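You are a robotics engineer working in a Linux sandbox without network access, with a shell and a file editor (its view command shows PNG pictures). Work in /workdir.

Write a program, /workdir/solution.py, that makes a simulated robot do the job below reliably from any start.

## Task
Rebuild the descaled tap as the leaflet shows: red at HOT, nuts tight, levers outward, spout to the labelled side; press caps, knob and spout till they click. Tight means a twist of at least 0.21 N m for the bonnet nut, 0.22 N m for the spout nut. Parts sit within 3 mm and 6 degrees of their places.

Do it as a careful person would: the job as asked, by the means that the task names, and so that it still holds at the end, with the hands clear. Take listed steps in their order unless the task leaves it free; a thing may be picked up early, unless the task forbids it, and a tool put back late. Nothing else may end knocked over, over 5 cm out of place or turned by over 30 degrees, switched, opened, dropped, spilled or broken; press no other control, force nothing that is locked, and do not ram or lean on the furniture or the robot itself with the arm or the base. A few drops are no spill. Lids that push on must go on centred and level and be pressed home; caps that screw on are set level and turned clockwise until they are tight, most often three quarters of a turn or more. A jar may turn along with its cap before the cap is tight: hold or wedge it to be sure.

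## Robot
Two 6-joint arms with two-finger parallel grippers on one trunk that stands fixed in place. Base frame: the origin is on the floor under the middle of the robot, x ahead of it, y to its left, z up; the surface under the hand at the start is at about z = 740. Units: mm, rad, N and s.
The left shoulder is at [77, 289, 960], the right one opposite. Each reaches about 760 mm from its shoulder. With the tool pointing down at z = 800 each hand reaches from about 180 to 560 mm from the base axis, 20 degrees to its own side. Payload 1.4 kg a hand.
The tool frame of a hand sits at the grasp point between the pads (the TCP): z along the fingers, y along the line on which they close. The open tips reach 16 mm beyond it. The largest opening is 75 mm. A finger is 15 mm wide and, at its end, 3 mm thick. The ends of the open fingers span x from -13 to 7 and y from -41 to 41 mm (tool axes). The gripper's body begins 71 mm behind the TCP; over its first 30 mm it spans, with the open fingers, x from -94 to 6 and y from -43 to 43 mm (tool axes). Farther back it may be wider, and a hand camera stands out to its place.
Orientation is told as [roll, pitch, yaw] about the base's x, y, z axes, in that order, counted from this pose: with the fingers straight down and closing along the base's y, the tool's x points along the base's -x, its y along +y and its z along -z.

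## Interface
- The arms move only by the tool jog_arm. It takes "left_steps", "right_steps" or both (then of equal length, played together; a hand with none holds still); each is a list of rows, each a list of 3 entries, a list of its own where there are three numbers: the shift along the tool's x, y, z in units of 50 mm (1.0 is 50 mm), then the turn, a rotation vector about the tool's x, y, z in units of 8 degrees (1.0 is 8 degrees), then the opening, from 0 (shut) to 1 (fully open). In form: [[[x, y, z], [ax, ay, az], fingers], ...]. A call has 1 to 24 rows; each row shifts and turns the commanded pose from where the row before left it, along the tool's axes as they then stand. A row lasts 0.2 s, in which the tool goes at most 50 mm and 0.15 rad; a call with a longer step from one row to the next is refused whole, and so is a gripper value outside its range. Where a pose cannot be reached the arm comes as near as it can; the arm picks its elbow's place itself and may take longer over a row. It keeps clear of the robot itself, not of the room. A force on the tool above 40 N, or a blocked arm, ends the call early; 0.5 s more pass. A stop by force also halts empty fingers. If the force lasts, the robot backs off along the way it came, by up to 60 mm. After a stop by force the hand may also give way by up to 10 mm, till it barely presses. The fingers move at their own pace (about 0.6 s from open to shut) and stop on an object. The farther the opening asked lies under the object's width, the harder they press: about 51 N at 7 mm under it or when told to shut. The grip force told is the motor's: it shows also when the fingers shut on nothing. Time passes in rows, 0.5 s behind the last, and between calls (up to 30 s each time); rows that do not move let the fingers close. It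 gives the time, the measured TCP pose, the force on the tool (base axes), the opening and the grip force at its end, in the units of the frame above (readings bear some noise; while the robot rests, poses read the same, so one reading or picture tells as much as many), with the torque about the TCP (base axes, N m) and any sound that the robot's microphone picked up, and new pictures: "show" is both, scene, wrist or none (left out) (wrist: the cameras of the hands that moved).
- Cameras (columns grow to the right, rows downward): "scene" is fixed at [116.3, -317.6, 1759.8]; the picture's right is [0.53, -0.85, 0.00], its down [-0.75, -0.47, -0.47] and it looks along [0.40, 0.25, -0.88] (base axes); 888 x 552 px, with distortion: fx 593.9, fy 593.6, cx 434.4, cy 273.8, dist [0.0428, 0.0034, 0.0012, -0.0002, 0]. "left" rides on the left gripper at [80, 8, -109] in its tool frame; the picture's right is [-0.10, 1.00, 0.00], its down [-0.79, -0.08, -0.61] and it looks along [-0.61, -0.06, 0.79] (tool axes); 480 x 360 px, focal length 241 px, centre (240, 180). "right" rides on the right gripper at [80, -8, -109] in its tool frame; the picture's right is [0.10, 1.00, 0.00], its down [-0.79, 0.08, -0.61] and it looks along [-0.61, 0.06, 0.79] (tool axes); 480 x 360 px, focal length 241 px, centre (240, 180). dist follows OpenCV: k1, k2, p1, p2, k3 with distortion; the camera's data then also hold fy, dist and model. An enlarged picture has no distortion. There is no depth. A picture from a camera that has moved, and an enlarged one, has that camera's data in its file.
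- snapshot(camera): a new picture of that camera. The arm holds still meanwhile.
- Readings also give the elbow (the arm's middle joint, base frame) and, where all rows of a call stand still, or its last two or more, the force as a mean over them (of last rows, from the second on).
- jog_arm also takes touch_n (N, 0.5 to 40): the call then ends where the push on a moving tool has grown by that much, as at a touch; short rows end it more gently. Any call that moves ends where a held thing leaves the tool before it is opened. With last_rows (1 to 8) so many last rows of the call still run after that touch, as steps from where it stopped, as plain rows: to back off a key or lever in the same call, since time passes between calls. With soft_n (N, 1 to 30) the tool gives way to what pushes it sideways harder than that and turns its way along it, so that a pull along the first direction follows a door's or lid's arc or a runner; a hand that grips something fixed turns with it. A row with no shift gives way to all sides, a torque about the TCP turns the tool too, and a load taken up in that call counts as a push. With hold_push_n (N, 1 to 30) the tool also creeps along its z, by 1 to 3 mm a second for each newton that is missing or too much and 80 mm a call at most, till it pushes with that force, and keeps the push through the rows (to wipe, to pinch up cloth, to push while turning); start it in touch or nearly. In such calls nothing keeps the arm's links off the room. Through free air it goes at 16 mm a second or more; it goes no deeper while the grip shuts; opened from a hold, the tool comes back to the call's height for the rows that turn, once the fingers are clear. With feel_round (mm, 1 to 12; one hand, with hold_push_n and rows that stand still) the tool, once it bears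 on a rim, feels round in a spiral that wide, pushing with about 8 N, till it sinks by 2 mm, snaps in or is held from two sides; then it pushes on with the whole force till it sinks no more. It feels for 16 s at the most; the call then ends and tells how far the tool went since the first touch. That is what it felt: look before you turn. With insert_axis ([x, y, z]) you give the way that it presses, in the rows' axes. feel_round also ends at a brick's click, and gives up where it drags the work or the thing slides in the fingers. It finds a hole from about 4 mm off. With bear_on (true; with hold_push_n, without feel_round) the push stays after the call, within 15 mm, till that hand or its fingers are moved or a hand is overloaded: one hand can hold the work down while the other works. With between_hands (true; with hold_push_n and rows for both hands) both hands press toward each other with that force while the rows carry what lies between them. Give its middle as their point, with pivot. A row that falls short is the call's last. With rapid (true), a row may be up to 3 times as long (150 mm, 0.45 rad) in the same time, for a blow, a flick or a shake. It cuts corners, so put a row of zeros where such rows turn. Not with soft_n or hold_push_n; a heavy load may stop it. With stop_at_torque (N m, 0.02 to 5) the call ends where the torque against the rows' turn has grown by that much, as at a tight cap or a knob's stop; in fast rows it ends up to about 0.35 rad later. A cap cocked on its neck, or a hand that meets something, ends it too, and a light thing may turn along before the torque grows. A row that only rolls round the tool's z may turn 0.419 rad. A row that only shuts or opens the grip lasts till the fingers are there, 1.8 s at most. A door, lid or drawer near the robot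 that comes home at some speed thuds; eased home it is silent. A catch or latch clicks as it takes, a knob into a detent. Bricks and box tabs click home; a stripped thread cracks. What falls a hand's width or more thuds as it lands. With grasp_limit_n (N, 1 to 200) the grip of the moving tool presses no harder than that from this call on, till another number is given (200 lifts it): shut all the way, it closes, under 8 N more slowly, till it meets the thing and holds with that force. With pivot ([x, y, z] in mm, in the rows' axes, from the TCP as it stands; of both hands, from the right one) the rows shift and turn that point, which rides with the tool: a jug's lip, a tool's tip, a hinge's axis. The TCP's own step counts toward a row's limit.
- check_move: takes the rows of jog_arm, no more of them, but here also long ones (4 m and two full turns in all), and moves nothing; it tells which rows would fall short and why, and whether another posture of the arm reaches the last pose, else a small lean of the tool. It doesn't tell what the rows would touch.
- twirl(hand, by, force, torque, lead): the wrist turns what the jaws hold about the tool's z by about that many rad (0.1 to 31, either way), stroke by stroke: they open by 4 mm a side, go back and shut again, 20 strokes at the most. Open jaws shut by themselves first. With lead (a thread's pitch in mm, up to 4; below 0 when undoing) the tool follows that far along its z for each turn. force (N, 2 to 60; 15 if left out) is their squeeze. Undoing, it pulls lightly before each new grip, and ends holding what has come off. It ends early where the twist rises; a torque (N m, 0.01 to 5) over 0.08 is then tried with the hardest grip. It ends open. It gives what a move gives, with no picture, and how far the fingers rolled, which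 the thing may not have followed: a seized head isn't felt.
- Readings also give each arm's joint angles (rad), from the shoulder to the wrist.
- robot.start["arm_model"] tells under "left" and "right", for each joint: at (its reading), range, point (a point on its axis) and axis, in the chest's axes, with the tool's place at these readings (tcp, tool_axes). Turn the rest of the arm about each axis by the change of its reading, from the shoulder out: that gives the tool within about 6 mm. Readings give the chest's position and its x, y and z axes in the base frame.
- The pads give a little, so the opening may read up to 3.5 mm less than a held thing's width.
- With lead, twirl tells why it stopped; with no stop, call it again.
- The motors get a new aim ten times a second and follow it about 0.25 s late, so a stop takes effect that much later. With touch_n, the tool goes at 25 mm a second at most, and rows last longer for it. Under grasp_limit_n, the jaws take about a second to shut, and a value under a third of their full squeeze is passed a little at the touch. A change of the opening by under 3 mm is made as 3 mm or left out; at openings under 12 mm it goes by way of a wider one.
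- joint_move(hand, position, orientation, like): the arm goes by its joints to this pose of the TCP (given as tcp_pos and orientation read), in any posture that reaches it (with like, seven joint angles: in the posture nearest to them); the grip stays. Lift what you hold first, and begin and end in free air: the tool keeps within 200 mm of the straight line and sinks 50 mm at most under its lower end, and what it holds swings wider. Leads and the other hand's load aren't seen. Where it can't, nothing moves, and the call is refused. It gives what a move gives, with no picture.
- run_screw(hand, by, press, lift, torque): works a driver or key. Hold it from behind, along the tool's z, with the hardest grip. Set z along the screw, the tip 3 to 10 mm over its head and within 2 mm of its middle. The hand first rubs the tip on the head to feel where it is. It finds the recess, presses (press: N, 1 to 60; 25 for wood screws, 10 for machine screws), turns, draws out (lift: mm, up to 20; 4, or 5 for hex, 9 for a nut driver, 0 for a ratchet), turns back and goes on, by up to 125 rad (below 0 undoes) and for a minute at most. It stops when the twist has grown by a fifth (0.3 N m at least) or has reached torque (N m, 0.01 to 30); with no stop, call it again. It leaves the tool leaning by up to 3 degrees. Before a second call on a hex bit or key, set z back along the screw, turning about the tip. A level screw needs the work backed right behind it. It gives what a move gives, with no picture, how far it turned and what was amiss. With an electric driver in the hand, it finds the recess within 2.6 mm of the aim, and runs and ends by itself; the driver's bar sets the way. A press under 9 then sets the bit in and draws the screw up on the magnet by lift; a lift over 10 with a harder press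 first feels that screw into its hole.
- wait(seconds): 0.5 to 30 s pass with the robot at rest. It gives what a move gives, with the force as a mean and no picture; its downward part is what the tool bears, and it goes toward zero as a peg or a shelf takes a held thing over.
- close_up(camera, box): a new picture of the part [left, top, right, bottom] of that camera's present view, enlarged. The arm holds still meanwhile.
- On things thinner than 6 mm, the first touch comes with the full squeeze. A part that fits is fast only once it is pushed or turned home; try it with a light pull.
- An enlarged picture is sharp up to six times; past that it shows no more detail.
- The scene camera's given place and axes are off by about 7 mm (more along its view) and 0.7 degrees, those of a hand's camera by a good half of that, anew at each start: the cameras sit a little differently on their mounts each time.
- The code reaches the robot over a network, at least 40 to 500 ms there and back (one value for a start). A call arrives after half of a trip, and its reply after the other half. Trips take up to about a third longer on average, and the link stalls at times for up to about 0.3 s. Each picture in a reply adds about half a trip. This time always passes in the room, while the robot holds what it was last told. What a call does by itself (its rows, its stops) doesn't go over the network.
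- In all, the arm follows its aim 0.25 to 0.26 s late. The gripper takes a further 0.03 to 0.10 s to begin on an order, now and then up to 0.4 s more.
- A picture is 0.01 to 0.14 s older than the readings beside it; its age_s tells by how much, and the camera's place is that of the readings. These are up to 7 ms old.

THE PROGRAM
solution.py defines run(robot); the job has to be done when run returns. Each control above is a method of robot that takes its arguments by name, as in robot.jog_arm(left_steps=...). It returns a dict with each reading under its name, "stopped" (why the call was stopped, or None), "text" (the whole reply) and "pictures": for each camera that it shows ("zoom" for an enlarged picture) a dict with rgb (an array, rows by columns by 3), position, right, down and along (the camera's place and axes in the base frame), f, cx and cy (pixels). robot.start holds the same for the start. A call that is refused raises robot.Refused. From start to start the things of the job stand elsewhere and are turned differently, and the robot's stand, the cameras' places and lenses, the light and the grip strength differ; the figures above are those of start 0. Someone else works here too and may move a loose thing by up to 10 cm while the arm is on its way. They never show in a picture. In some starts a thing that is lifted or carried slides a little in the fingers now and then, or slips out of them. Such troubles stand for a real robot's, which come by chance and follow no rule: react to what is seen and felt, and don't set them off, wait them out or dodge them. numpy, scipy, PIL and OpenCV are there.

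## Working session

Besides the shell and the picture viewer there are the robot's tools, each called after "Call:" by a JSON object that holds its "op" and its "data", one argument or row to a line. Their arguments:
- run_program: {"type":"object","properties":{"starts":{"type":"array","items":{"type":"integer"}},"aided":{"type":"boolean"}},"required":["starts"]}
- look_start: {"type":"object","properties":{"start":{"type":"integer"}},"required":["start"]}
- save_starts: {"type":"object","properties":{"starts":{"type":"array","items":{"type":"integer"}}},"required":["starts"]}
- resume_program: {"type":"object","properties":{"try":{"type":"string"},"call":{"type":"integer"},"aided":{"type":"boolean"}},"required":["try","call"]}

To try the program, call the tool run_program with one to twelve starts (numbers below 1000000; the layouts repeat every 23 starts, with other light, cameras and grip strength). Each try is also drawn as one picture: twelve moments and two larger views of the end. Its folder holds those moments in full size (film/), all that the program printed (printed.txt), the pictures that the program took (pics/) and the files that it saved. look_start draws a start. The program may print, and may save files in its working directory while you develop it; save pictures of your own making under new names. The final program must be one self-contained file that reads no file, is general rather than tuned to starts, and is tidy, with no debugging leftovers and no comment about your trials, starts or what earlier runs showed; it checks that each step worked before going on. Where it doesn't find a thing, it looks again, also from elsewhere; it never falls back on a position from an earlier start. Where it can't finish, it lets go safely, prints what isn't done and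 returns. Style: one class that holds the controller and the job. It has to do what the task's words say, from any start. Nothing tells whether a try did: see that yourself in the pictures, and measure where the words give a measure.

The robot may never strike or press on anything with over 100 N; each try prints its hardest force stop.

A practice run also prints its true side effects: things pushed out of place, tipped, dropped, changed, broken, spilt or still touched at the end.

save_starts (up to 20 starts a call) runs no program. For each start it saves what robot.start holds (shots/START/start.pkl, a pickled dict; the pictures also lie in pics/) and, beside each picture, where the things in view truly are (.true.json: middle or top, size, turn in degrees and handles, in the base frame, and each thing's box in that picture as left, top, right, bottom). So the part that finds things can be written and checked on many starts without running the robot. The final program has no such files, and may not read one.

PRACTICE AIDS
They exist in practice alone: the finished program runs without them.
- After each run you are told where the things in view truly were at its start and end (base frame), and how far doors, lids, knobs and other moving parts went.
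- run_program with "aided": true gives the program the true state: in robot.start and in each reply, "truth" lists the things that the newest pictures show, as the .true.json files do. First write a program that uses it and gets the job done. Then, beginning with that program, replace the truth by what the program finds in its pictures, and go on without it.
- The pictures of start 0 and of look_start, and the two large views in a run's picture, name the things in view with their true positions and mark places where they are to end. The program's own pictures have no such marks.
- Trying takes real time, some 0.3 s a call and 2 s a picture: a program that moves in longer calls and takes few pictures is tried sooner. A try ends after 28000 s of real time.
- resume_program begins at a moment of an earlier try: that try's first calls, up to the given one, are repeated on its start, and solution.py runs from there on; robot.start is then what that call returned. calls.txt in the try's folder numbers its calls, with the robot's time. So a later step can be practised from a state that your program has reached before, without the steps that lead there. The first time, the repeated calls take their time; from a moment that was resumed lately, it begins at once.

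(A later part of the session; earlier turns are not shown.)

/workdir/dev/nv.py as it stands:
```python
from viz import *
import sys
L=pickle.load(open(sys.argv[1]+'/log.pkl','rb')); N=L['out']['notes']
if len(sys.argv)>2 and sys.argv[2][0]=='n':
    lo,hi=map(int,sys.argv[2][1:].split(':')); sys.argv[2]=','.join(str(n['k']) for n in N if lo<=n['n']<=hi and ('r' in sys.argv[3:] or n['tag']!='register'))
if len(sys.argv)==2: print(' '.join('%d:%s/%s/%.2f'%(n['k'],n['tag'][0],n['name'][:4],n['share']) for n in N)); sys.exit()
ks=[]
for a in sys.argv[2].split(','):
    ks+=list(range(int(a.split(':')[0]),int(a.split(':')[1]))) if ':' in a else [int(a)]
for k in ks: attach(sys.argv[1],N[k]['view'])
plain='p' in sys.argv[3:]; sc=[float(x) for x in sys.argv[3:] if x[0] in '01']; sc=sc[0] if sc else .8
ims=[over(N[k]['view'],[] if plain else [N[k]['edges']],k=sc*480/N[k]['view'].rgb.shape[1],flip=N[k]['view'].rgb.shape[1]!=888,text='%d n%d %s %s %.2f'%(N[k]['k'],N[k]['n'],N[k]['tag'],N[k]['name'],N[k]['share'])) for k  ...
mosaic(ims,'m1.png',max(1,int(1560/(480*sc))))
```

Call:
{"op": "run_program", "data": {
  "starts": [0,1,2,3,5,6]
}}

```text
start 0: the program ran to its end; ended at 823 s after 322 calls; force stops 0; side effects: none; picture: runs/048_start0/film.png
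truly, at the start (base frame, mm): trim ring middle [369.0, -192.0, 744.0], turned -80.0 degrees; trim ring middle [371.0, -320.0, 744.0], turned -101.0 degrees; trim ring middle [384.0, -412.0, 744.0], turned -81.0 degrees; seat washer middle [444.0, 128.0, 745.0], turned -129.0 degrees; red cartridge middle [585.0, 220.0, 791.0], turned -90.0 degrees; valve bell middle [466.0, -293.0, 761.0], turned -101.0 degrees; tap lever middle [586.0, -317.0, 746.0], turned -84.0 degrees; seat washer middle [404.0, 152.0, 745.0], turned -96.0 degrees; blue cartridge middle [585.0, 275.0, 791.0], turned -90.0 degrees; valve bell middle [478.0, -440.0, 761.0], turned -72.0 degrees; tap lever middle [613.0, -439.0, 746.0], turned -103.0 degrees; spout seal middle [362.0, 84.0, 745.0], turned -57.0 degrees; lift rod middle [585.0, 165.0, 785.0], turned -90.0 degrees; bonnet nut middle [483.0, 173.0, 747.0], turned -93.0 degrees; red index cap middle [537.0, -397.0, 746.0], turned -108.0 degrees; bonnet nut middle [518.0, 233.0, 747.0], turned -111.0 degrees
truly, at the end (base frame, mm): trim ring middle [520.0, -24.0, 794.0], turned -26.0 degrees; trim ring middle [520.0, -176.0, 794.0], turned -83.0 degrees; trim ring middle [520.0, -100.0, 794.0], turned -51.0 degrees; seat washer middle [444.0, 128.0, 745.0], turned -129.0 degrees; red cartridge middle [585.0, 220.0, 791.0], turned -90.0 degrees; valve bell middle [466.0, -293.0, 761.0], turned -101.0 degrees; tap lever middle [586.0, -317.0, 746.0], turned -84.0 degrees; seat washer middle [404.0, 152.0, 745.0], turned -96.0 degrees; blue cartridge middle [585.0, 275.0, 791.0], turned -90.0 degrees; valve bell middle [478.0, -440.0, 761.0], turned -72.0 degrees; tap lever middle [613.0, -439.0, 746.0], turned -103.0 degrees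; spout seal middle [368.0, 4.0, 745.0], turned -53.0 degrees; bonnet nut middle [483.0, 173.0, 747.0], turned -93.0 degrees; red index cap middle [537.0, -397.0, 746.0], turned -108.0 degrees; bonnet nut middle [518.0, 233.0, 747.0], turned -111.0 degrees; blue index cap middle [517.0, -349.0, 746.0], turned -104.0 degrees
-0.  ] [0.91]
    gate 80 at -6.9 [-0.67 -0.16  0.    1.38  1.28  0.  ]
    bear 2 [-2.4 -1.   2.9]
    held cam [ 1.08  0.17 -0.73] grip change [-0.26 -0.02  0.17 -0.02 -1.02  0.  ] [0.88]
    placed [ -0.09  -0.04   0.01   0.14   0.53 107.49] [0.89]
== checkpoint 2 call 242 t 644.1
## seal right  tilt 14 yaw 52 23 call 242
    take 1 [362.87  82.56 741.86] [-3.78  0.64 38.58  0.23  0.31 -0.05]
    take 0.35 [363.31  82.01 742.43] [-1.73  0.53 14.53 -0.17  0.01  0.27]
    take 0.07 [362.39  82.09 742.21] [-0.97  0.88  2.96  0.22 -0.03  0.16]
    settled [ 0.03  0.08  0.62 -0.39 -0.66 -0.19]
    width 17.2 3.1
   [266] jog_arm  ['left hand out of reach, approached as far as the arm can: row 6 (row 6: the arm would meet the other arm; short by 21.0 mm and 0.087 rad)']
seal: the arm stopped: it fell short
   [271] jog_arm  ['right hand out of reach, approached as far as the arm can: row 6 (row 6: the arm would meet the other arm; short by 4.0 mm and 0.0 rad)']
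   [273] jog_arm  ['left hand out of reach, approached as far as the arm can: row 3 (row 3: the arm would meet the other arm; short by 9.0 mm and 0.052 rad)']
seal: the arm stopped: it fell short
   [280] jog_arm  ['left hand out of reach, approached as far as the arm can: row 3 (row 3: the arm would meet the other arm; short by 17.0 mm and 0.087 rad)']
seal: the arm stopped: it fell short
   [287] jog_arm  ['left hand out of reach, approached as far as the arm can: row 3 (row 3: the arm would meet the other arm; short by 14.0 mm and 0.07 rad)']
seal: the arm stopped: it fell short
   [294] jog_arm  ['left hand out of reach, approached as far as the arm can: row 3 (row 3: the arm would meet the other arm; short by 12.0 mm and 0.052 rad)']
seal: the arm stopped: it fell short
   [301] jog_arm  ['left hand out of reach, approached as far as the arm can: row 5 (row 5: the arm would meet the other arm; short by 3.0 mm and 0.017 rad)']
seal: the arm stopped: it fell short
   [308] jog_arm  ['left hand out of reach, approached as far as the arm can: row 3 (row 3: the arm would meet the other arm; short by 4.0 mm and 0.017 rad)']
seal: the arm stopped: it fell short
Stopped: the seal could not be fitted.
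Not done: fit a seal, fit a washer, fit a washer, fit the red cartridge, fit the blue cartridge, fit a bonnet nut, fit a bonnet nut, fit a spout nut, fit a bell, fit a bell, fit a lever, fit a lever, fit the red cap, fit the blue cap, fit a rod, fit a knob, fit a spout.
calls 322 sim t 822.4 real 712 cpu 136

start 1: the program ran to its end; ended at 554 s after 251 calls; force stops 0; side effects: tap seal is still touched; picture: runs/048_start1/film.png
truly, at the start (base frame, mm): trim ring middle [373.0, -230.0, 744.0], turned -107.0 degrees; trim ring middle [363.0, -357.0, 744.0], turned -91.0 degrees; trim ring middle [411.0, -479.0, 744.0], turned -71.0 degrees; seat washer middle [353.0, 28.0, 745.0], turned -93.0 degrees; red cartridge middle [585.0, 220.0, 791.0], turned -90.0 degrees; valve bell middle [587.0, -268.0, 761.0], turned -83.0 degrees; tap lever middle [673.0, -278.0, 746.0], turned -60.0 degrees; seat washer middle [402.0, 138.0, 745.0], turned -100.0 degrees; blue cartridge middle [585.0, 275.0, 791.0], turned -90.0 degrees; valve bell middle [464.0, -372.0, 761.0], turned -80.0 degrees; tap lever middle [622.0, -400.0, 746.0], turned -102.0 degrees; spout seal middle [397.0, 54.0, 745.0], turned -74.0 degrees; lift rod middle [585.0, 165.0, 785.0], turned -90.0 degrees; bonnet nut middle [476.0, 181.0, 747.0], turned -130.0 degrees; red index cap middle [537.0, -374.0, 746.0], turned -54.0 degrees; bonnet nut middle [461.0, 275.0, 747.0], turned -109.0 degrees
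truly, at the end (base frame, mm): trim ring middle [519.0, -177.0, 794.0], turned -105.0 degrees; trim ring middle [519.0, -24.0, 794.0], turned -51.0 degrees; trim ring middle [520.0, -100.0, 794.0], turned -51.0 degrees; seat washer middle [353.0, 28.0, 745.0], turned -93.0 degrees; red cartridge middle [585.0, 220.0, 791.0], turned -90.0 degrees; valve bell middle [587.0, -268.0, 761.0], turned -83.0 degrees; tap lever middle [673.0, -278.0, 746.0], turned -60.0 degrees; seat washer middle [402.0, 138.0, 745.0], turned -100.0 degrees; blue cartridge middle [585.0, 275.0, 791.0], turned -90.0 degrees; valve bell middle [464.0, -372.0, 761.0], turned -80.0 degrees; tap lever middle [622.0, -400.0, 746.0], turned -102.0 degrees; spout seal middle [400.0, 57.0, 904.0], turned -74.0 degrees; lift rod middle [585.0, 165.0, 785.0], turned -90.0 degrees; bonnet nut middle [476.0, 181.0, 747.0], turned -130.0 degrees; red index cap middle [537.0, -374.0, 746.0], turned -54.0 degrees; bonnet nut middle [461.0, 275.0, 747.0], turned -109.0 degrees
[-0.7 -0.7  0.7]
    held cam [ 0.46 -0.86 -0.37] grip change [ 0.1   0.06 -0.09  0.06 -0.02 -0.  ] [0.97]
    gate 80 at -5.6 [-0.48 -0.43  0.    0.71  0.62  0.  ]
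    bear 2 [-0.6 -0.4  2.6]
    held cam [ 1.   -1.17 -0.28] grip change [-0.08 -0.03  0.12  0.17 -0.54  0.  ] [0.9]
    placed [-0.54 -0.34 -0.04  0.16  0.2  91.02] [0.92]
== checkpoint 2 call 209 t 483.9
## seal right  tilt 14 yaw 46 24 call 209
    take 1 [405.47  63.83 743.29] [-3.3  -2.99 37.72  0.41  0.53 -0.03]
    take 0.35 [404.6   65.23 743.64] [ 2.92  3.75 17.61  1.12 -0.41  0.19]
    take 0.07 [403.5   65.33 743.6 ] [ 1.22  0.1   3.76  0.04  0.06 -0.22]
    settled [ 0.37 -0.17  0.23  0.09  0.54 -0.22]
   [220] jog_arm stopped in row 3 (right hand): the held thing left the tool; the commanded pose is now the measured one []
    width 15.5 5.2
   [225] jog_arm  ['left hand out of reach, approached as far as the arm can: row 6 (row 6: the arm would meet the other arm; short by 6.0 mm and 0.035 rad)']
seal: the arm stopped: it fell short
   [232] jog_arm  ['left hand out of reach, approached as far as the arm can: row 3 (row 3: the arm would meet the other arm; short by 17.0 mm and 0.087 rad)']
seal: the arm stopped: it fell short
   [239] jog_arm  ['left hand out of reach, approached as far as the arm can: row 3 (row 3: the arm would meet the other arm; short by 16.0 mm and 0.087 rad)']
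seal: the arm stopped: it fell short
   [244] jog_arm  ['right hand out of reach, approached as far as the arm can: row 8 (row 8: the arm would meet the other arm; short by 3.0 mm and 0.0 rad)']
   [246] jog_arm  ['left hand out of reach, approached as far as the arm can: row 3 (row 3: the arm would meet the other arm; short by 14.0 mm and 0.07 rad)']
seal: the arm stopped: it fell short
seal: the robot refused: it found no way there; nothing moved
seal: the robot refused: it found no way there; nothing moved
seal: the robot refused: it found no way there; nothing moved
Stopped: the seal could not be fitted.
The left hand could not be taken away: the robot refused: it found no way there; nothing moved.
The right hand could not be taken away: the robot refused: it found no way there; nothing moved.
Not done: fit a seal, fit a washer, fit a washer, fit the red cartridge, fit the blue cartridge, fit a bonnet nut, fit a bonnet nut, fit a spout nut, fit a bell, fit a bell, fit a lever, fit a lever, fit the red cap, fit the blue cap, fit a rod, fit a knob, fit a spout.
calls 246 sim t 552.9 real 547 cpu 127

start 2: the program ran to its end; ended at 718 s after 372 calls; force stops 0; side effects: none; picture: runs/048_start2/film.png
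truly, at the start (base frame, mm): trim ring middle [372.0, -281.0, 744.0], turned -95.0 degrees; trim ring middle [384.0, -354.0, 744.0], turned -68.0 degrees; trim ring middle [389.0, -428.0, 744.0], turned -91.0 degrees; seat washer middle [360.0, 155.0, 745.0], turned -118.0 degrees; red cartridge middle [585.0, 220.0, 791.0], turned -90.0 degrees; valve bell middle [467.0, -313.0, 761.0], turned -100.0 degrees; tap lever middle [640.0, -301.0, 746.0], turned -110.0 degrees; seat washer middle [365.0, 201.0, 745.0], turned -69.0 degrees; blue cartridge middle [585.0, 275.0, 791.0], turned -90.0 degrees; valve bell middle [474.0, -417.0, 761.0], turned -106.0 degrees; tap lever middle [586.0, -469.0, 746.0], turned -95.0 degrees; spout seal middle [362.0, -52.0, 745.0], turned -80.0 degrees; lift rod middle [585.0, 165.0, 785.0], turned -90.0 degrees; bonnet nut middle [474.0, 178.0, 747.0], turned -80.0 degrees; red index cap middle [582.0, -399.0, 746.0], turned -109.0 degrees; bonnet nut middle [459.0, 291.0, 747.0], turned -118.0 degrees
truly, at the end (base frame, mm): trim ring middle [520.0, -24.0, 794.0], turned -71.0 degrees; trim ring middle [520.0, -100.0, 794.0], turned -64.0 degrees; trim ring middle [519.0, -176.0, 794.0], turned -54.0 degrees; seat washer middle [369.0, 6.0, 745.0], turned -115.0 degrees; red cartridge middle [585.0, 220.0, 791.0], turned -90.0 degrees; valve bell middle [467.0, -313.0, 761.0], turned -100.0 degrees; tap lever middle [640.0, -301.0, 746.0], turned -110.0 degrees; seat washer middle [365.0, 201.0, 745.0], turned -69.0 degrees; blue cartridge middle [585.0, 275.0, 791.0], turned -90.0 degrees; valve bell middle [474.0, -417.0, 761.0], turned -106.0 degrees; tap lever middle [586.0, -469.0, 746.0], turned -95.0 degrees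; spout seal middle [520.0, -100.0, 811.0], turned -92.0 degrees; bonnet nut middle [474.0, 178.0, 747.0], turned -80.0 degrees; red index cap middle [582.0, -399.0, 746.0], turned -109.0 degrees; bonnet nut middle [459.0, 291.0, 747.0], turned -118.0 degrees; blue index cap middle [533.0, -345.0, 746.0], turned -70.0 degrees
   0.9]
      tip at 12.4
    bear 5 [-1.  -0.7  5.7]
      tip at 10.5
    bear 8 [-0.9 -0.6  8.9]
      tip at 10.4
    bear 11 [-1.6 -1.  11.5]
      tip at 8.2
    bear 15 [-0.4 -0.2 15.1]
      tip at 6.6
    bear 19 [-2.3 -0.8 17.9]
      tip at 0.7
    bear 23 [-2.1 -0.5 24.9]
      tip at 0.6
    bear 27 [-1.6 -0.6 27.6]
      tip at -3.3
    placed [-0.11 -0.2  -0.17  0.02 -0.65  0.  ] [0.96]
== checkpoint 3 call 301 t 586.7
## washer right  tilt 20 yaw 57 31 call 301
    take 1 [355.08 152.54 744.28] [-7.91  1.07 35.27  0.16  0.45 -0.29]
    take 0.35 [355.4  152.28 744.58] [-1.18  0.23 11.9  -0.15  0.11  0.32]
    take 0.07 [355.09 152.34 744.46] [-0.36  1.27  3.56  0.12 -0.03  0.18]
    settled [-0.18  0.91 -0.04 -0.16 -0.26  0.23]
    width 14.4 5.7
   [316] jog_arm  ['left hand out of reach, approached as far as the arm can: row 1 (row 1: the arm would meet the other arm; short by 5.0 mm and 0.017 rad)']
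washer: the arm stopped: it fell short
   [323] jog_arm  ['left hand out of reach, approached as far as the arm can: row 3 (row 3: the arm would meet the other arm; short by 17.0 mm and 0.087 rad)']
washer: the arm stopped: it fell short
   [330] jog_arm  ['left hand out of reach, approached as far as the arm can: row 3 (row 3: the arm would meet the other arm; short by 18.0 mm and 0.087 rad)']
washer: the arm stopped: it fell short
   [337] jog_arm  ['left hand out of reach, approached as far as the arm can: row 3 (row 3: the arm would meet the other arm; short by 15.0 mm and 0.07 rad)']
washer: the arm stopped: it fell short
   [344] jog_arm  ['left hand out of reach, approached as far as the arm can: row 4 (row 4: the arm would meet the other arm; short by 5.0 mm and 0.017 rad)']
washer: the arm stopped: it fell short
   [351] jog_arm  ['left hand out of reach, approached as far as the arm can: row 3 (row 3: the arm would meet the other arm; short by 18.0 mm and 0.07 rad)']
washer: the arm stopped: it fell short
   [358] jog_arm  ['left hand out of reach, approached as far as the arm can: row 4 (row 4: the arm would meet the other arm; short by 8.0 mm and 0.035 rad)']
washer: the arm stopped: it fell short
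Stopped: the washer could not be fitted.
Not done: fit a washer, fit a washer, fit the red cartridge, fit the blue cartridge, fit a bonnet nut, fit a bonnet nut, fit a spout nut, fit a bell, fit a bell, fit a lever, fit a lever, fit the red cap, fit the blue cap, fit a rod, fit a knob, fit a spout.
calls 372 sim t 718.4 real 686 cpu 141

start 3: the program ran to its end; ended at 1074 s after 608 calls; force stops 0; side effects: tap seal is still touched; picture: runs/048_start3/film.png
truly, at the start (base frame, mm): trim ring middle [398.0, -146.0, 744.0], turned -117.0 degrees; trim ring middle [378.0, -332.0, 744.0], turned -69.0 degrees; trim ring middle [364.0, -454.0, 744.0], turned -86.0 degrees; seat washer middle [378.0, 158.0, 745.0], turned -77.0 degrees; red cartridge middle [585.0, 220.0, 791.0], turned -90.0 degrees; valve bell middle [458.0, -272.0, 761.0], turned -86.0 degrees; tap lever middle [630.0, -273.0, 746.0], turned -88.0 degrees; seat washer middle [404.0, 97.0, 745.0], turned -121.0 degrees; blue cartridge middle [585.0, 275.0, 791.0], turned -90.0 degrees; valve bell middle [463.0, -377.0, 761.0], turned -128.0 degrees; tap lever middle [688.0, -367.0, 746.0], turned -109.0 degrees; spout seal middle [360.0, -12.0, 745.0], turned -68.0 degrees; lift rod middle [585.0, 165.0, 785.0], turned -90.0 degrees; bonnet nut middle [465.0, 180.0, 747.0], turned -93.0 degrees; red index cap middle [402.0, -262.0, 746.0], turned -74.0 degrees; bonnet nut middle [385.0, 242.0, 747.0], turned -121.0 degrees
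truly, at the end (base frame, mm): trim ring middle [521.0, -25.0, 794.0], turned -86.0 degrees; trim ring middle [519.0, -176.0, 794.0], turned -49.0 degrees; trim ring middle [520.0, -101.0, 794.0], turned -65.0 degrees; seat washer middle [378.0, 158.0, 745.0], turned -77.0 degrees; red cartridge middle [585.0, 220.0, 791.0], turned -90.0 degrees; valve bell middle [458.0, -272.0, 761.0], turned -86.0 degrees; tap lever middle [630.0, -273.0, 746.0], turned -88.0 degrees; seat washer middle [404.0, 97.0, 745.0], turned -121.0 degrees; blue cartridge middle [585.0, 275.0, 791.0], turned -90.0 degrees; valve bell middle [463.0, -377.0, 761.0], turned -128.0 degrees; tap lever middle [688.0, -367.0, 746.0], turned -109.0 degrees; spout seal middle [221.0, -498.0, 972.0], turned -147.0 degrees; bonnet nut middle [465.0, 180.0, 747.0], turned -93.0 degrees; red index cap middle [402.0, -262.0, 746.0], turned -74.0 degrees; bonnet nut middle [385.0, 242.0, 747.0], turned -121.0 degrees; blue index cap middle [539.0, -284.0, 746.0], turned -108.0 degrees
2] [-5.67 -1.56 36.9   0.35 -0.46  0.31]
    take 0.35 [ 532.76 -106.2   816.1 ] [ 1.73  0.89 15.93  0.12 -0.43 -0.13]
    take 0.07 [ 532.67 -106.25  816.29] [ 0.41  0.31  5.88 -0.01 -0.52  0.03]
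    settled [-0.7   0.65  0.3  -0.28 -0.03  0.04]
    width 23.6 16.1
seal: the fingers missed it
## seal right  tilt 20 yaw 22 22 call 528
    take 1 [ 532.75 -107.08  815.83] [-1.93 -0.17 36.38  0.56 -0.58 -0.09]
    take 0.35 [ 531.89 -106.88  816.72] [-1.09 -0.52 14.48 -0.08 -0.15 -0.01]
    take 0.07 [ 532.11 -107.21  816.79] [-3.38 -1.11 -0.17  0.03 -0.27 -0.03]
    settled [ 0.03 -0.18  0.32 -0.26 -0.96  0.26]
    width 23.6 16.2
seal: the fingers missed it
## seal right  tilt 20 yaw 22 22 call 542
    take 1 [ 532.63 -106.71  815.69] [-5.46 -0.82 37.64 -0.01  0.69  0.29]
    take 0.35 [ 532.39 -107.35  815.76] [-4.1  -0.86  9.91  0.18 -0.64  0.07]
    take 0.07 [ 532.47 -107.39  815.42] [-2.26 -0.43  3.98  2.64 -4.55  0.13]
    settled [-0.51 -0.83 -0.32  2.05 -4.76 -0.17]
    width 23.6 16.5
seal: the fingers missed it
## seal right  tilt 20 yaw 22 22 call 563
    take 1 [ 532.28 -107.33  816.58] [-3.61 -0.57 33.12 -0.43  0.51  0.  ]
    take 0.35 [ 531.65 -107.43  815.5 ] [-0.54  0.62 13.41 -0.18  0.05 -0.01]
    take 0.07 [ 531.43 -108.12  815.4 ] [-1.35  1.02  0.87 -0.01  0.12  0.02]
    settled [ 0.08  0.32  0.46 -0.88 -0.44  0.19]
    width 23.6 16.6
seal: the fingers missed it
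## seal right  tilt 20 yaw 22 22 call 577
    take 1 [ 531.82 -107.71  815.64] [-1.24 -0.06 33.35 -0.57  0.75  0.09]
    take 0.35 [ 532.52 -107.32  816.53] [-1.36  0.45 13.08 -0.13  0.33  0.14]
    take 0.07 [ 531.35 -108.31  815.58] [ 0.14  1.06  1.49  0.12 -0.06  0.1 ]
    settled [-0.34  0.67  0.33 -0.53 -0.1   0.29]
    width 23.6 16.4
seal: the fingers missed it
## seal right  tilt 20 yaw 22 22 call 590
    take 1 [ 532.18 -107.52  816.68] [-1.44 -0.49 36.49 -0.8   0.44  0.23]
    take 0.35 [ 531.71 -107.87  815.34] [-1.85  1.63 13.13 -0.09  0.09  0.2 ]
    take 0.07 [ 531.63 -108.19  815.56] [-0.57  0.91  1.87  0.04  0.12  0.13]
    settled [ 0.22  0.46  0.61 -0.57 -0.    0.25]
    width 23.6 16.6
seal: the fingers missed it
Stopped: the seal could not be fitted.
Not done: fit a seal, fit a washer, fit a washer, fit the red cartridge, fit the blue cartridge, fit a bonnet nut, fit a bonnet nut, fit a spout nut, fit a bell, fit a bell, fit a lever, fit a lever, fit the red cap, fit the blue cap, fit a rod, fit a knob, fit a spout.
calls 608 sim t 1073.6 real 924 cpu 172

start 5: the program ran to its end; ended at 678 s after 283 calls; force stops 0; side effects: tap seal is still touched; picture: runs/048_start5/film.png
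truly, at the start (base frame, mm): trim ring middle [374.0, -210.0, 744.0], turned -93.0 degrees; trim ring middle [388.0, -364.0, 744.0], turned -84.0 degrees; trim ring middle [405.0, -453.0, 744.0], turned -75.0 degrees; seat washer middle [420.0, 91.0, 745.0], turned -67.0 degrees; red cartridge middle [585.0, 220.0, 791.0], turned -90.0 degrees; valve bell middle [471.0, -296.0, 761.0], turned -105.0 degrees; tap lever middle [610.0, -320.0, 746.0], turned -115.0 degrees; seat washer middle [389.0, 213.0, 745.0], turned -73.0 degrees; blue cartridge middle [585.0, 275.0, 791.0], turned -90.0 degrees; valve bell middle [483.0, -419.0, 761.0], turned -103.0 degrees; tap lever middle [596.0, -455.0, 746.0], turned -119.0 degrees; spout seal middle [356.0, 32.0, 745.0], turned -78.0 degrees; lift rod middle [585.0, 165.0, 785.0], turned -90.0 degrees; bonnet nut middle [502.0, 175.0, 747.0], turned -80.0 degrees; red index cap middle [599.0, -241.0, 746.0], turned -62.0 degrees; bonnet nut middle [387.0, 261.0, 747.0], turned -94.0 degrees
truly, at the end (base frame, mm): trim ring middle [521.0, -24.0, 794.0], turned -55.0 degrees; trim ring middle [520.0, -100.0, 794.0], turned -48.0 degrees; trim ring middle [520.0, -176.0, 794.0], turned -35.0 degrees; seat washer middle [420.0, 91.0, 745.0], turned -67.0 degrees; red cartridge middle [585.0, 220.0, 791.0], turned -90.0 degrees; valve bell middle [471.0, -296.0, 761.0], turned -105.0 degrees; tap lever middle [610.0, -320.0, 746.0], turned -115.0 degrees; seat washer middle [389.0, 213.0, 745.0], turned -73.0 degrees; blue cartridge middle [585.0, 275.0, 791.0], turned -90.0 degrees; valve bell middle [483.0, -419.0, 761.0], turned -103.0 degrees; tap lever middle [596.0, -455.0, 746.0], turned -119.0 degrees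; spout seal middle [358.0, 33.0, 908.0], turned -84.0 degrees; lift rod middle [585.0, 165.0, 785.0], turned -90.0 degrees; bonnet nut middle [502.0, 175.0, 747.0], turned -80.0 degrees; red index cap middle [599.0, -241.0, 746.0], turned -62.0 degrees; bonnet nut middle [387.0, 261.0, 747.0], turned -94.0 degrees
 0.08 -0.03]
    held cam [-0.19 -0.77 -1.91] grip change [ 0.04  0.03  0.01 -0.02 -0.03  0.  ] [0.89]
    line_up 80 h 2.3 [ 0.27  0.65 -0.    1.46 -0.33 -0.05]
      dip lead 27 left 4.5 [-0.7 -0.7  0.6]
      dip lead 32 left 2.3 [-0.5  0.5  1.2]
      dip lead 36 left -8.5 [-2.4 -1.1  0.2]
    held cam [-0.13  0.06 -1.25] grip change [-0.05 -0.02  0.06  0.15 -0.15  0.  ] [0.89]
    gate 80 at -9.6 [-0.64 -0.41  0.    0.44  2.44  0.  ]
    bear 2 [-2.3 -0.8  3.1]
    held cam [ 0.04  0.03 -1.32] grip change [-0.23 -0.08 -0.08 -0.18  0.34 -0.  ] [0.89]
    placed [ -0.05  -0.24   0.01   0.25   0.34 130.05] [0.87]
== checkpoint 2 call 240 t 596.1
## seal right  tilt 20 yaw 49 24 call 240
    take 1 [358.23  40.62 741.13] [-0.78  0.15 41.09  0.54 -0.5   0.25]
    take 0.35 [359.29  40.19 741.83] [-0.64  0.61 12.15  0.04 -0.03  0.12]
    take 0.07 [359.44  39.17 741.66] [-0.13  1.08  1.78 -0.13  0.15  0.02]
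    settled [ 0.17 -0.02 -0.66 -0.88 -0.26  0.27]
    width 17.2 2.5
   [257] jog_arm  ['left hand out of reach, approached as far as the arm can: row 9 (row 9: the arm would meet the other arm; short by 23.0 mm and 0.052 rad)']
seal: the arm stopped: it fell short
   [264] jog_arm  ['left hand out of reach, approached as far as the arm can: row 4 (row 4: the arm would meet the other arm; short by 5.0 mm and 0.017 rad)']
seal: the arm stopped: it fell short
   [271] jog_arm  ['left hand out of reach, approached as far as the arm can: row 3 (row 3: the arm would meet the other arm; short by 3.0 mm and 0.017 rad)']
seal: the arm stopped: it fell short
   [278] jog_arm  ['left hand out of reach, approached as far as the arm can: row 6 (row 6: the arm would meet the other arm; short by 6.0 mm and 0.0 rad)']
seal: the arm stopped: it fell short
seal: the robot refused: it found no way there; nothing moved
seal: the robot refused: it found no way there; nothing moved
seal: the robot refused: it found no way there; nothing moved
Stopped: the seal could not be fitted.
The left hand could not be taken away: the robot refused: it found no way there; nothing moved.
The right hand could not be taken away: the robot refused: it found no way there; nothing moved.
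Not done: fit a seal, fit a washer, fit a washer, fit the red cartridge, fit the blue cartridge, fit a bonnet nut, fit a bonnet nut, fit a spout nut, fit a bell, fit a bell, fit a lever, fit a lever, fit the red cap, fit the blue cap, fit a rod, fit a knob, fit a spout.
calls 278 sim t 676.4 real 637 cpu 129

start 6: the program ran to its end; ended at 566 s after 237 calls; force stops 0; side effects: tap seal is still touched; picture: runs/048_start6/film.png
truly, at the start (base frame, mm): trim ring middle [383.0, -271.0, 744.0], turned -58.0 degrees; trim ring middle [367.0, -350.0, 744.0], turned -99.0 degrees; trim ring middle [372.0, -433.0, 744.0], turned -73.0 degrees; seat washer middle [382.0, 63.0, 745.0], turned -99.0 degrees; red cartridge middle [585.0, 220.0, 791.0], turned -90.0 degrees; valve bell middle [480.0, -318.0, 761.0], turned -86.0 degrees; tap lever middle [604.0, -273.0, 746.0], turned -53.0 degrees; seat washer middle [375.0, 212.0, 745.0], turned -101.0 degrees; blue cartridge middle [585.0, 275.0, 791.0], turned -90.0 degrees; valve bell middle [455.0, -396.0, 761.0], turned -85.0 degrees; tap lever middle [684.0, -421.0, 746.0], turned -102.0 degrees; spout seal middle [419.0, 105.0, 745.0], turned -100.0 degrees; lift rod middle [585.0, 165.0, 785.0], turned -90.0 degrees; bonnet nut middle [464.0, 183.0, 747.0], turned -113.0 degrees; red index cap middle [525.0, -403.0, 746.0], turned -74.0 degrees; bonnet nut middle [437.0, 284.0, 747.0], turned -92.0 degrees
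truly, at the end (base frame, mm): trim ring middle [520.0, -176.0, 794.0], turned -47.0 degrees; trim ring middle [520.0, -24.0, 794.0], turned -59.0 degrees; trim ring middle [520.0, -100.0, 794.0], turned -38.0 degrees; seat washer middle [382.0, 63.0, 745.0], turned -99.0 degrees; red cartridge middle [585.0, 220.0, 791.0], turned -90.0 degrees; valve bell middle [480.0, -318.0, 761.0], turned -86.0 degrees; tap lever middle [604.0, -273.0, 746.0], turned -53.0 degrees; seat washer middle [375.0, 212.0, 745.0], turned -101.0 degrees; blue cartridge middle [585.0, 275.0, 791.0], turned -90.0 degrees; valve bell middle [455.0, -396.0, 761.0], turned -85.0 degrees; tap lever middle [684.0, -421.0, 746.0], turned -102.0 degrees; spout seal middle [419.0, 104.0, 784.0], turned -102.0 degrees; bonnet nut middle [464.0, 183.0, 747.0], turned -113.0 degrees; red index cap middle [525.0, -403.0, 746.0], turned -74.0 degrees; bonnet nut middle [437.0, 284.0, 747.0], turned -92.0 degrees; blue index cap middle [539.0, -281.0, 746.0], turned -75.0 degrees
5
    take 1 [ 392.76 -279.    739.32] [ 2.52 -1.83 39.05 -0.41 -0.71 -0.78]
    take 0.35 [ 392.43 -277.39  739.18] [ 1.02 -0.47 12.77  0.06 -0.32 -0.12]
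    take 0.07 [ 392.5  -277.65  739.57] [-0.09  0.4   1.81 -0.06 -0.05 -0.02]
    settled [ 0.34  0.3  -0.52 -0.12 -0.03 -0.04]
    width 48.0 36.7
    held cam [ 0.4  -2.15 -0.93] grip change [ 0.16  0.01  0.88 -0.06  0.13 -0.  ] [0.95]
    line_up 80 h 17.7 [ -0.64   2.55 -13.73   0.14   0.48   0.18]
    held cam [-0.52 -1.85 -1.49] grip change [ 0.12 -0.01 -0.06 -0.02 -0.04 -0.  ] [0.95]
    line_up 80 h 1.5 [ 0.51 -0.13  0.    0.42 -0.66  0.06]
      dip lead 27 left 3.0 [-3.5 -1.2  0.8]
      dip lead 31 left 1.8 [-2.3 -0.7  1. ]
    held cam [ 0.24 -1.83 -0.43] grip change [ 0.07  0.02 -0.07  0.03 -0.18  0.  ] [0.96]
    gate 80 at -5.4 [-0.67  0.13  0.    0.73  1.36  0.  ]
    bear 2 [-1.5 -0.9  3.5]
    held cam [ 0.67 -1.99 -0.47] grip change [-0.33  0.01  0.16  0.11 -0.04  0.  ] [0.91]
    placed [ -0.35   0.36   0.04   0.21   0.34 100.16] [0.94]
== checkpoint 2 call 209 t 516.2
## seal right  tilt 32 yaw 32 22 call 209
    take 1 [428.32  97.74 742.59] [-8.13  3.04 37.06  0.22  0.08  1.17]
    take 0.35 [428.85  97.52 743.06] [-3.9  -0.37 11.81 -0.58  0.16  0.38]
    take 0.07 [427.78  98.19 742.3 ] [-1.37  2.17  4.31  0.2  -0.08  0.44]
    settled [-0.26  0.23 -0.46 -0.63 -0.58 -0.11]
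    width 17.6 3.2
   [229] jog_arm  ['left hand out of reach, approached as far as the arm can: row 7 (row 7: the arm would meet the other arm; short by 5.0 mm and 0.017 rad)']
seal: the arm stopped: it fell short
seal: the robot refused: it found no way there; nothing moved
seal: the robot refused: it found no way there; nothing moved
seal: the robot refused: it found no way there; nothing moved
seal: the robot refused: it found no way there; nothing moved
seal: the robot refused: it found no way there; nothing moved
seal: the robot refused: it found no way there; nothing moved
Stopped: the seal could not be fitted.
The left hand could not be taken away: the robot refused: it found no way there; nothing moved.
The right hand could not be taken away: the robot refused: it found no way there; nothing moved.
Not done: fit a seal, fit a washer, fit a washer, fit the red cartridge, fit the blue cartridge, fit a bonnet nut, fit a bonnet nut, fit a spout nut, fit a bell, fit a bell, fit a lever, fit a lever, fit the red cap, fit the blue cap, fit a rod, fit a knob, fit a spout.
calls 229 sim t 564.2 real 556 cpu 127
```

```bash
cd /workdir && awk '/checkpoint 2 /{f=1} f' runs/048_start3/printed.txt | cut -c1-170 | head -130
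```

```text
== checkpoint 2 call 246 t 557.5
## seal right  tilt 14 yaw 42 22 call 246
    take 1 [372.48 -15.42 741.66] [-0.51  0.22 38.82  0.22  0.07 -0.4 ]
    take 0.35 [372.13 -15.47 742.26] [ 0.54  1.12 14.83  0.23 -0.11 -0.04]
    take 0.07 [372.3  -15.44 742.22] [-0.23  0.43  3.28  0.22 -0.16 -0.04]
    settled [ 0.15 -0.32 -0.17  0.28  0.11 -0.3 ]
    width 15.5 5.1
    held cam [-1.36  0.06 -0.28] grip change [ 1.59  0.84 -0.43  0.24 -0.93  0.  ] [0.98]
    line_up 80 h 17.1 [  0.39  -2.12 -13.11  -0.05   0.92  -0.21]
    held cam [-1.08 -0.39 -2.57] grip change [-0.54 -0.25  0.58  0.13  0.44  0.  ] [0.97]
    line_up 80 h 2.2 [ 0.    0.6  -0.    0.68 -0.17 -0.22]
      dip lead 27 left 0.9 [-3.3 -1.1  0.7]
    placed [-0.74  0.05 10.7  18.78 13.97  1.07] [0.55 0.59 0.9 ]
    placed [-0.48  0.33 10.24 19.81 14.29  1.15] [0.96]
    aim [ 6.07 -1.32  0.  ] -2.480822271253629
    placed [-0.4   0.15 10.16 21.37 15.48  1.13] [0.99]
    aim [-0.33 -2.94  0.  ] -4.851054904157223
    placed [-0.44  0.15 10.09 22.02 15.01  1.31] [0.98]
    aim [ 0.72 -1.77  0.  ] -6.655450017435726
    placed [-0.43  0.13 10.13 22.14 14.74  1.38] [0.97]
    aim [ 0.86 -1.38  0.  ] -7.171811222774693
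    placed [-0.38  0.13 10.14 22.57 14.66  1.45] [0.99]
    aim [ 0.81 -1.19  0.  ] -7.701579315958355
    placed [-0.41  0.09 10.29 22.56 14.44  1.5 ] [0.99]
    aim [ 0.31 -0.51  0.  ] -8.76722275853146
      dip lead 27 left 8.4 [-4.4 -1.8  0.6]
      dip lead 35 left 7.4 [-3.  -0.8  1.9]
      dip lead 43 left 7.1 [-5.1 -2.8  3.1]
      dip lead 50 left 5.8 [-5.8 -2.   4.4]
    bear 2 [-0.9  0.3  5.2]
      tip at 10.3
    bear 5 [1.5 1.2 8.6]
      tip at 10.3
    placed [-0.69  0.12 10.61 18.84 13.98  1.17] [0.57 0.57 0.51 0.76 0.88]
    placed [-0.51  0.3  10.18 20.34 14.57  1.25] [0.96]
    aim [ 4.06 -1.29  0.  ] -13.452386304708995
    placed [-0.45  0.27 10.2  20.28 14.39  1.28] [0.97]
    aim [ 0.66 -0.59  0.  ] -11.105121596296016
    placed [-0.46  0.28 10.23 20.19 14.43  1.26] [0.96]
    aim [-0.24  1.5   0.  ] -11.208077660364808
    placed [-0.54  0.34 10.23 20.25 14.55  1.24] [0.99]
    aim [-0.45 -0.19  0.  ] -11.705683750442887
      dip lead 27 left 5.2 [-3.5 -1.6 -0.8]
      dip lead 32 left 5.1 [0.5 0.2 1.9]
      dip lead 37 left 4.7 [-0.9 -0.8  2. ]
      dip lead 42 left 4.1 [1.7 0.6 3.6]
      dip lead 46 left 3.7 [-6.8 -3.1  2.4]
      dip lead 50 left 3.6 [-5.4 -2.5  3.2]
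    bear 2 [-3.1 -0.6  4.4]
      tip at 10.2
    bear 5 [0.  0.5 5.9]
      tip at 10.2
    bear 8 [0.2 0.7 8.7]
      tip at 10.2
    placed [-0.69  0.44 10.15 17.23 14.4   0.88] [0.61 0.6  0.64 0.92]
    placed [-0.63  0.45  9.91 17.65 15.01  0.84] [0.97]
    aim [ 4.46 -0.9   0.  ] -6.235864275458653
    placed [-0.6   0.48 10.03 17.35 15.07  0.79] [0.96]
    aim [1.01 0.06 0.  ] -6.918349271892708
    placed [-0.53  0.4  10.04 17.49 14.93  0.83] [0.98]
    aim [0.78 0.59 0.  ] -7.4767767639816896
      dip lead 27 left 6.3 [-0.8  0.   1.2]
      dip lead 33 left 4.6 [-3.1 -0.9  1.5]
      dip lead 38 left 4.5 [0.4 0.4 2.9]
      dip lead 42 left 4.5 [-2.1 -0.7  2.4]
      dip lead 47 left 3.2 [-2.7 -1.2  2.7]
      dip lead 51 left 3.0 [-3.2 -1.5  4.5]
    bear 2 [-3.2 -0.6  3.5]
      tip at 10.0
    bear 5 [-3.  -0.4  4.7]
      tip at 10.0
    bear 8 [-0.7  0.2  8.1]
      tip at 10.0
    bear 11 [-3.6 -0.5  7. ]
      tip at 9.1
    placed [-0.66  0.15  8.96 -5.76 13.98  0.17] [0.99]
    placed [-0.67  0.2   8.96 -5.93 14.05  0.15] [0.97]
    aim [2.72 0.33 0.  ] -10.02816657707723
    placed [-0.68  0.23  8.99 -5.93 13.95  0.14] [0.98]
    aim [0.49 1.36 0.  ] -10.23734841503051
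    placed [-0.7   0.18  8.97 -5.85 13.99  0.16] [0.97]
    aim [0.49 0.23 0.  ] -10.837255373890997
      dip lead 27 left 11.9 [-2.3 -1.3  0. ]
      dip lead 39 left -6.2 [-3.7 -2.1  0.5]
    bear 2 [-6.1 -3.2  2.3]
      tip at 8.8
    bear 5 [-1.2 -1.2  5.6]
      tip at 8.7
    bear 8 [-0.4 -1.2  8.2]
      tip at 8.6
    bear 11 [ 1.6 -0.6 12.7]
      tip at 8.4
    placed [-0.7   0.13  8.86 -5.6  12.99  0.13] [0.99]
    placed [-0.65  0.15  8.89 -5.72 13.97  0.17] [0.99]
    aim [2.29 0.86 0.  ] -13.825017500282883
    placed [-0.59  0.14  8.96 -5.76 13.77  0.15] [0.99]
    aim [ 0.37  1.79 -0.  ] -15.878283228920793
    placed [-0.66  0.11  8.9  -5.6  13.8   0.17] [0.99]
    aim [ 0.85 -1.1   0.  ] -17.53460292143697
    placed [-0.66  0.16  8.92 -5.65 13.79  0.17] [0.98]
    aim [-2.92 -0.29  0.  ] -15.493118956752511
    placed [-0.65  0.12  8.9  -5.61 13.83  0.17] [0.98]
    aim [-1.03 -0.56  0.  ] -13.740090258749916
      dip lead 27 left -2.5 [-2.8 -1.8  0.2]
    bear 2 [2.4 1.2 2.7]
      tip at 8.7
    bear 5 [-3.4 -2.9  5.5]
      tip at 8.4
    bear 8 [-2.4 -1.3  8.8]
      tip at 8.3
    bear 11 [-0.1  0.  11.7]
      tip at 8.2
    bear 15 [-3.3 -2.5 16.7]
      tip at 7.9
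    placed [-0.71  0.14  8.67 -5.89 12.27  0.08] [1.]
    placed [-0.76  0.16  8.64 -5.91 13.28  0.13] [0.99]
    aim [ 3.47 -0.13  0.  ] -5.683978679636965
    placed [-0.76  0.15  8.7  -6.   13.16  0.12] [0.98]
    aim [0.28 1.62 0.  ] -7.133582724671868
    placed [-0.68  0.16  8.74 -6.01 13.05  0.11] [0.99]
    aim [-0.24  1.66  0.  ] -10.174348573300762
    placed [-0.66  0.15  8.74 -6.02 12.97  0.1 ] [0.99]
    aim [-0.05  0.98 -0.  ] -10.394191080648199
      dip lead 27 left 8.1 [-2.8 -0.4  1.6]
      dip lead 35 left -2.8 [-4.3 -3.1  2. ]
    bear 2 [-1.3 -0.9  5.2]
      tip at 8.5
    bear 5 [-0.6 -0.8  7.2]
      tip at 8.5
    bear 8 [-0.4  0.4  9.1]
```

```bash
cd /workdir && for s in 0 1 2 3 5 6; do echo "--- $s"; grep -E "checkpoint|^[a-z ]+: |found|fixture" runs/048_start$s/printed.txt | awk '/found/{n++; if($NF<1.45)print; next} /checkpoint/{printf "%s:%s@%s ",$3,$5,$7; next} /fixture/{next} {c++} END{print "\nfound",n,"setbacks",c}'; done
```

```text
--- 0
    found bell  [ 477.7 -442.4  742. ] 0 1.43
cal:105@354.3 0:148@447.9 1:203@574.2 2:242@644.1 
found 20 setbacks 8
--- 1
    found bell  [ 470.7 -365.9  737.8] 0 1.44
cal:104@323.1 0:136@373.4 1:171@427.6 2:209@483.9 
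found 24 setbacks 4
--- 2
    found rod  [577.5 168.7 739.5] 0 1.39
cal:104@308.7 0:138@360.2 1:184@425.5 2:234@493.0 3:301@586.7 
found 19 setbacks 7
--- 3
    found rod  [595.3 165.2 741.5] 0 1.44
    found bell  [ 469.1 -385.9  738.5] 0 1.33
cal:104@324.8 0:159@419.4 1:202@492.9 2:246@557.5 
found 19 setbacks 7
--- 5
    found knob  [ 538.6 -418.2  739.1] 0 1.39
cal:105@347.2 0:151@440.4 1:197@525.7 2:240@596.1 
found 24 setbacks 4
--- 6
cal:104@336.4 0:138@394.3 1:175@459.3 2:209@516.2 
found 27 setbacks 1
```

```bash
cd /workdir && awk '/checkpoint 2 /{f=1} f' runs/048_start3/printed.txt | cut -c1-170 | sed -n 130,175p; grep -E "found|fixture" runs/048_start6/printed.txt | cut -c1-100; grep -c . runs/048_start2/printed.txt; grep -E "found" runs/048_start2/printed.txt | awk '{printf "%s ",$2}'; python3 dev/nv.py runs/048_start3 n262:330 0.55 p
```

```text
    bear 8 [-0.4  0.4  9.1]
      tip at 8.5
    bear 11 [-4.3 -1.2 13.3]
      tip at 8.4
    bear 15 [-1.7 -0.3 16.7]
      tip at 8.2
    bear 19 [-2.3 -1.8 21.4]
      tip at 7.9
seal: it does not go home
## seal right  tilt 20 yaw 22 22 call 516
    take 1 [ 532.53 -106.28  814.12] [-5.67 -1.56 36.9   0.35 -0.46  0.31]
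    take 0.35 [ 532.76 -106.2   816.1 ] [ 1.73  0.89 15.93  0.12 -0.43 -0.13]
    take 0.07 [ 532.67 -106.25  816.29] [ 0.41  0.31  5.88 -0.01 -0.52  0.03]
    settled [-0.7   0.65  0.3  -0.28 -0.03  0.04]
    width 23.6 16.1
seal: the fingers missed it
## seal right  tilt 20 yaw 22 22 call 528
    take 1 [ 532.75 -107.08  815.83] [-1.93 -0.17 36.38  0.56 -0.58 -0.09]
    take 0.35 [ 531.89 -106.88  816.72] [-1.09 -0.52 14.48 -0.08 -0.15 -0.01]
    take 0.07 [ 532.11 -107.21  816.79] [-3.38 -1.11 -0.17  0.03 -0.27 -0.03]
    settled [ 0.03 -0.18  0.32 -0.26 -0.96  0.26]
    width 23.6 16.2
seal: the fingers missed it
## seal right  tilt 20 yaw 22 22 call 542
    take 1 [ 532.63 -106.71  815.69] [-5.46 -0.82 37.64 -0.01  0.69  0.29]
    take 0.35 [ 532.39 -107.35  815.76] [-4.1  -0.86  9.91  0.18 -0.64  0.07]
    take 0.07 [ 532.47 -107.39  815.42] [-2.26 -0.43  3.98  2.64 -4.55  0.13]
    settled [-0.51 -0.83 -0.32  2.05 -4.76 -0.17]
    width 23.6 16.5
seal: the fingers missed it
## seal right  tilt 20 yaw 22 22 call 563
    take 1 [ 532.28 -107.33  816.58] [-3.61 -0.57 33.12 -0.43  0.51  0.  ]
    take 0.35 [ 531.65 -107.43  815.5 ] [-0.54  0.62 13.41 -0.18  0.05 -0.01]
    take 0.07 [ 531.43 -108.12  815.4 ] [-1.35  1.02  0.87 -0.01  0.12  0.02]
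    settled [ 0.08  0.32  0.46 -0.88 -0.44  0.19]
    width 23.6 16.6
seal: the fingers missed it
## seal right  tilt 20 yaw 22 22 call 577
    take 1 [ 531.82 -107.71  815.64] [-1.24 -0.06 33.35 -0.57  0.75  0.09]
    take 0.35 [ 532.52 -107.32  816.53] [-1.36  0.45 13.08 -0.13  0.33  0.14]
    take 0.07 [ 531.35 -108.31  815.58] [ 0.14  1.06  1.49  0.12 -0.06  0.1 ]
    settled [-0.34  0.67  0.33 -0.53 -0.1   0.29]
    width 23.6 16.4
seal: the fingers missed it
## seal right  tilt 20 yaw 22 22 call 590
    take 1 [ 532.18 -107.52  816.68] [-1.44 -0.49 36.49 -0.8   0.44  0.23]
    fixture [0.44 0.69 0.48 0.33 0.22] [ 529.55 -108.04  740.  ] 0.0 0.95
    fixture [0.91 0.47] [589.57 187.29 740.  ] -0.3 0.98
    found cartridge blue [590.9 270.  763.3] 0 1.73
    found cartridge red [590.9 215.1 762.6] 0 1.68
    found rod  [591.9 160.2 737.4] 0 1.52
    found cap red [ 538.1 -410.8  739.4] 0 1.88
    found bonnet nut  [443.4 275.2 738.9] 28 1.85
    found bonnet nut  [470.9 174.  737.1] 6 1.85
    found washer  [376.  206.2 739.4] 0 1.79
    found seal  [423.9  96.8 739. ] 0 1.77
    found washer  [389.4  53.  740. ] 0 1.77
    found cap blue [ 550.5 -290.7  739.2] 0 1.75
    found lever  [ 706.1 -401.5  740.7] -103 1.70
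    found ring  [ 392.8 -281.9  738.6] 0 1.69
    found ring  [ 377.2 -361.2  738.6] 0 1.68
    found knob  [ 588.5 -366.3  739.3] 0 1.68
    found lever  [ 601.  -260.7  737.8] -53 1.68
    found ring  [ 382.8 -445.1  738.9] 0 1.66
    found bell  [ 467.4 -403.6  741.9] 0 1.64
    found spout nut  [ 460.2 -520.5  738.5] 0 1.56
    found bell  [ 489.4 -330.1  739.2] 0 1.53
seal: the robot refused: it found no way there; nothing moved
seal: the robot refused: it found no way there; nothing moved
seal: the robot refused: it found no way there; nothing moved
seal: the robot refused: it found no way there; nothing moved
seal: the robot refused: it found no way there; nothing moved
seal: the robot refused: it found no way there; nothing moved
The left hand could not be taken away: the robot refused: it found no way there; nothing moved.
The right hand could not be taken away: the robot refused: it found no way there; nothing moved.
158
cartridge cartridge rod cap seal washer bonnet washer bonnet cap lever ring lever knob ring ring spout bell bell 
```

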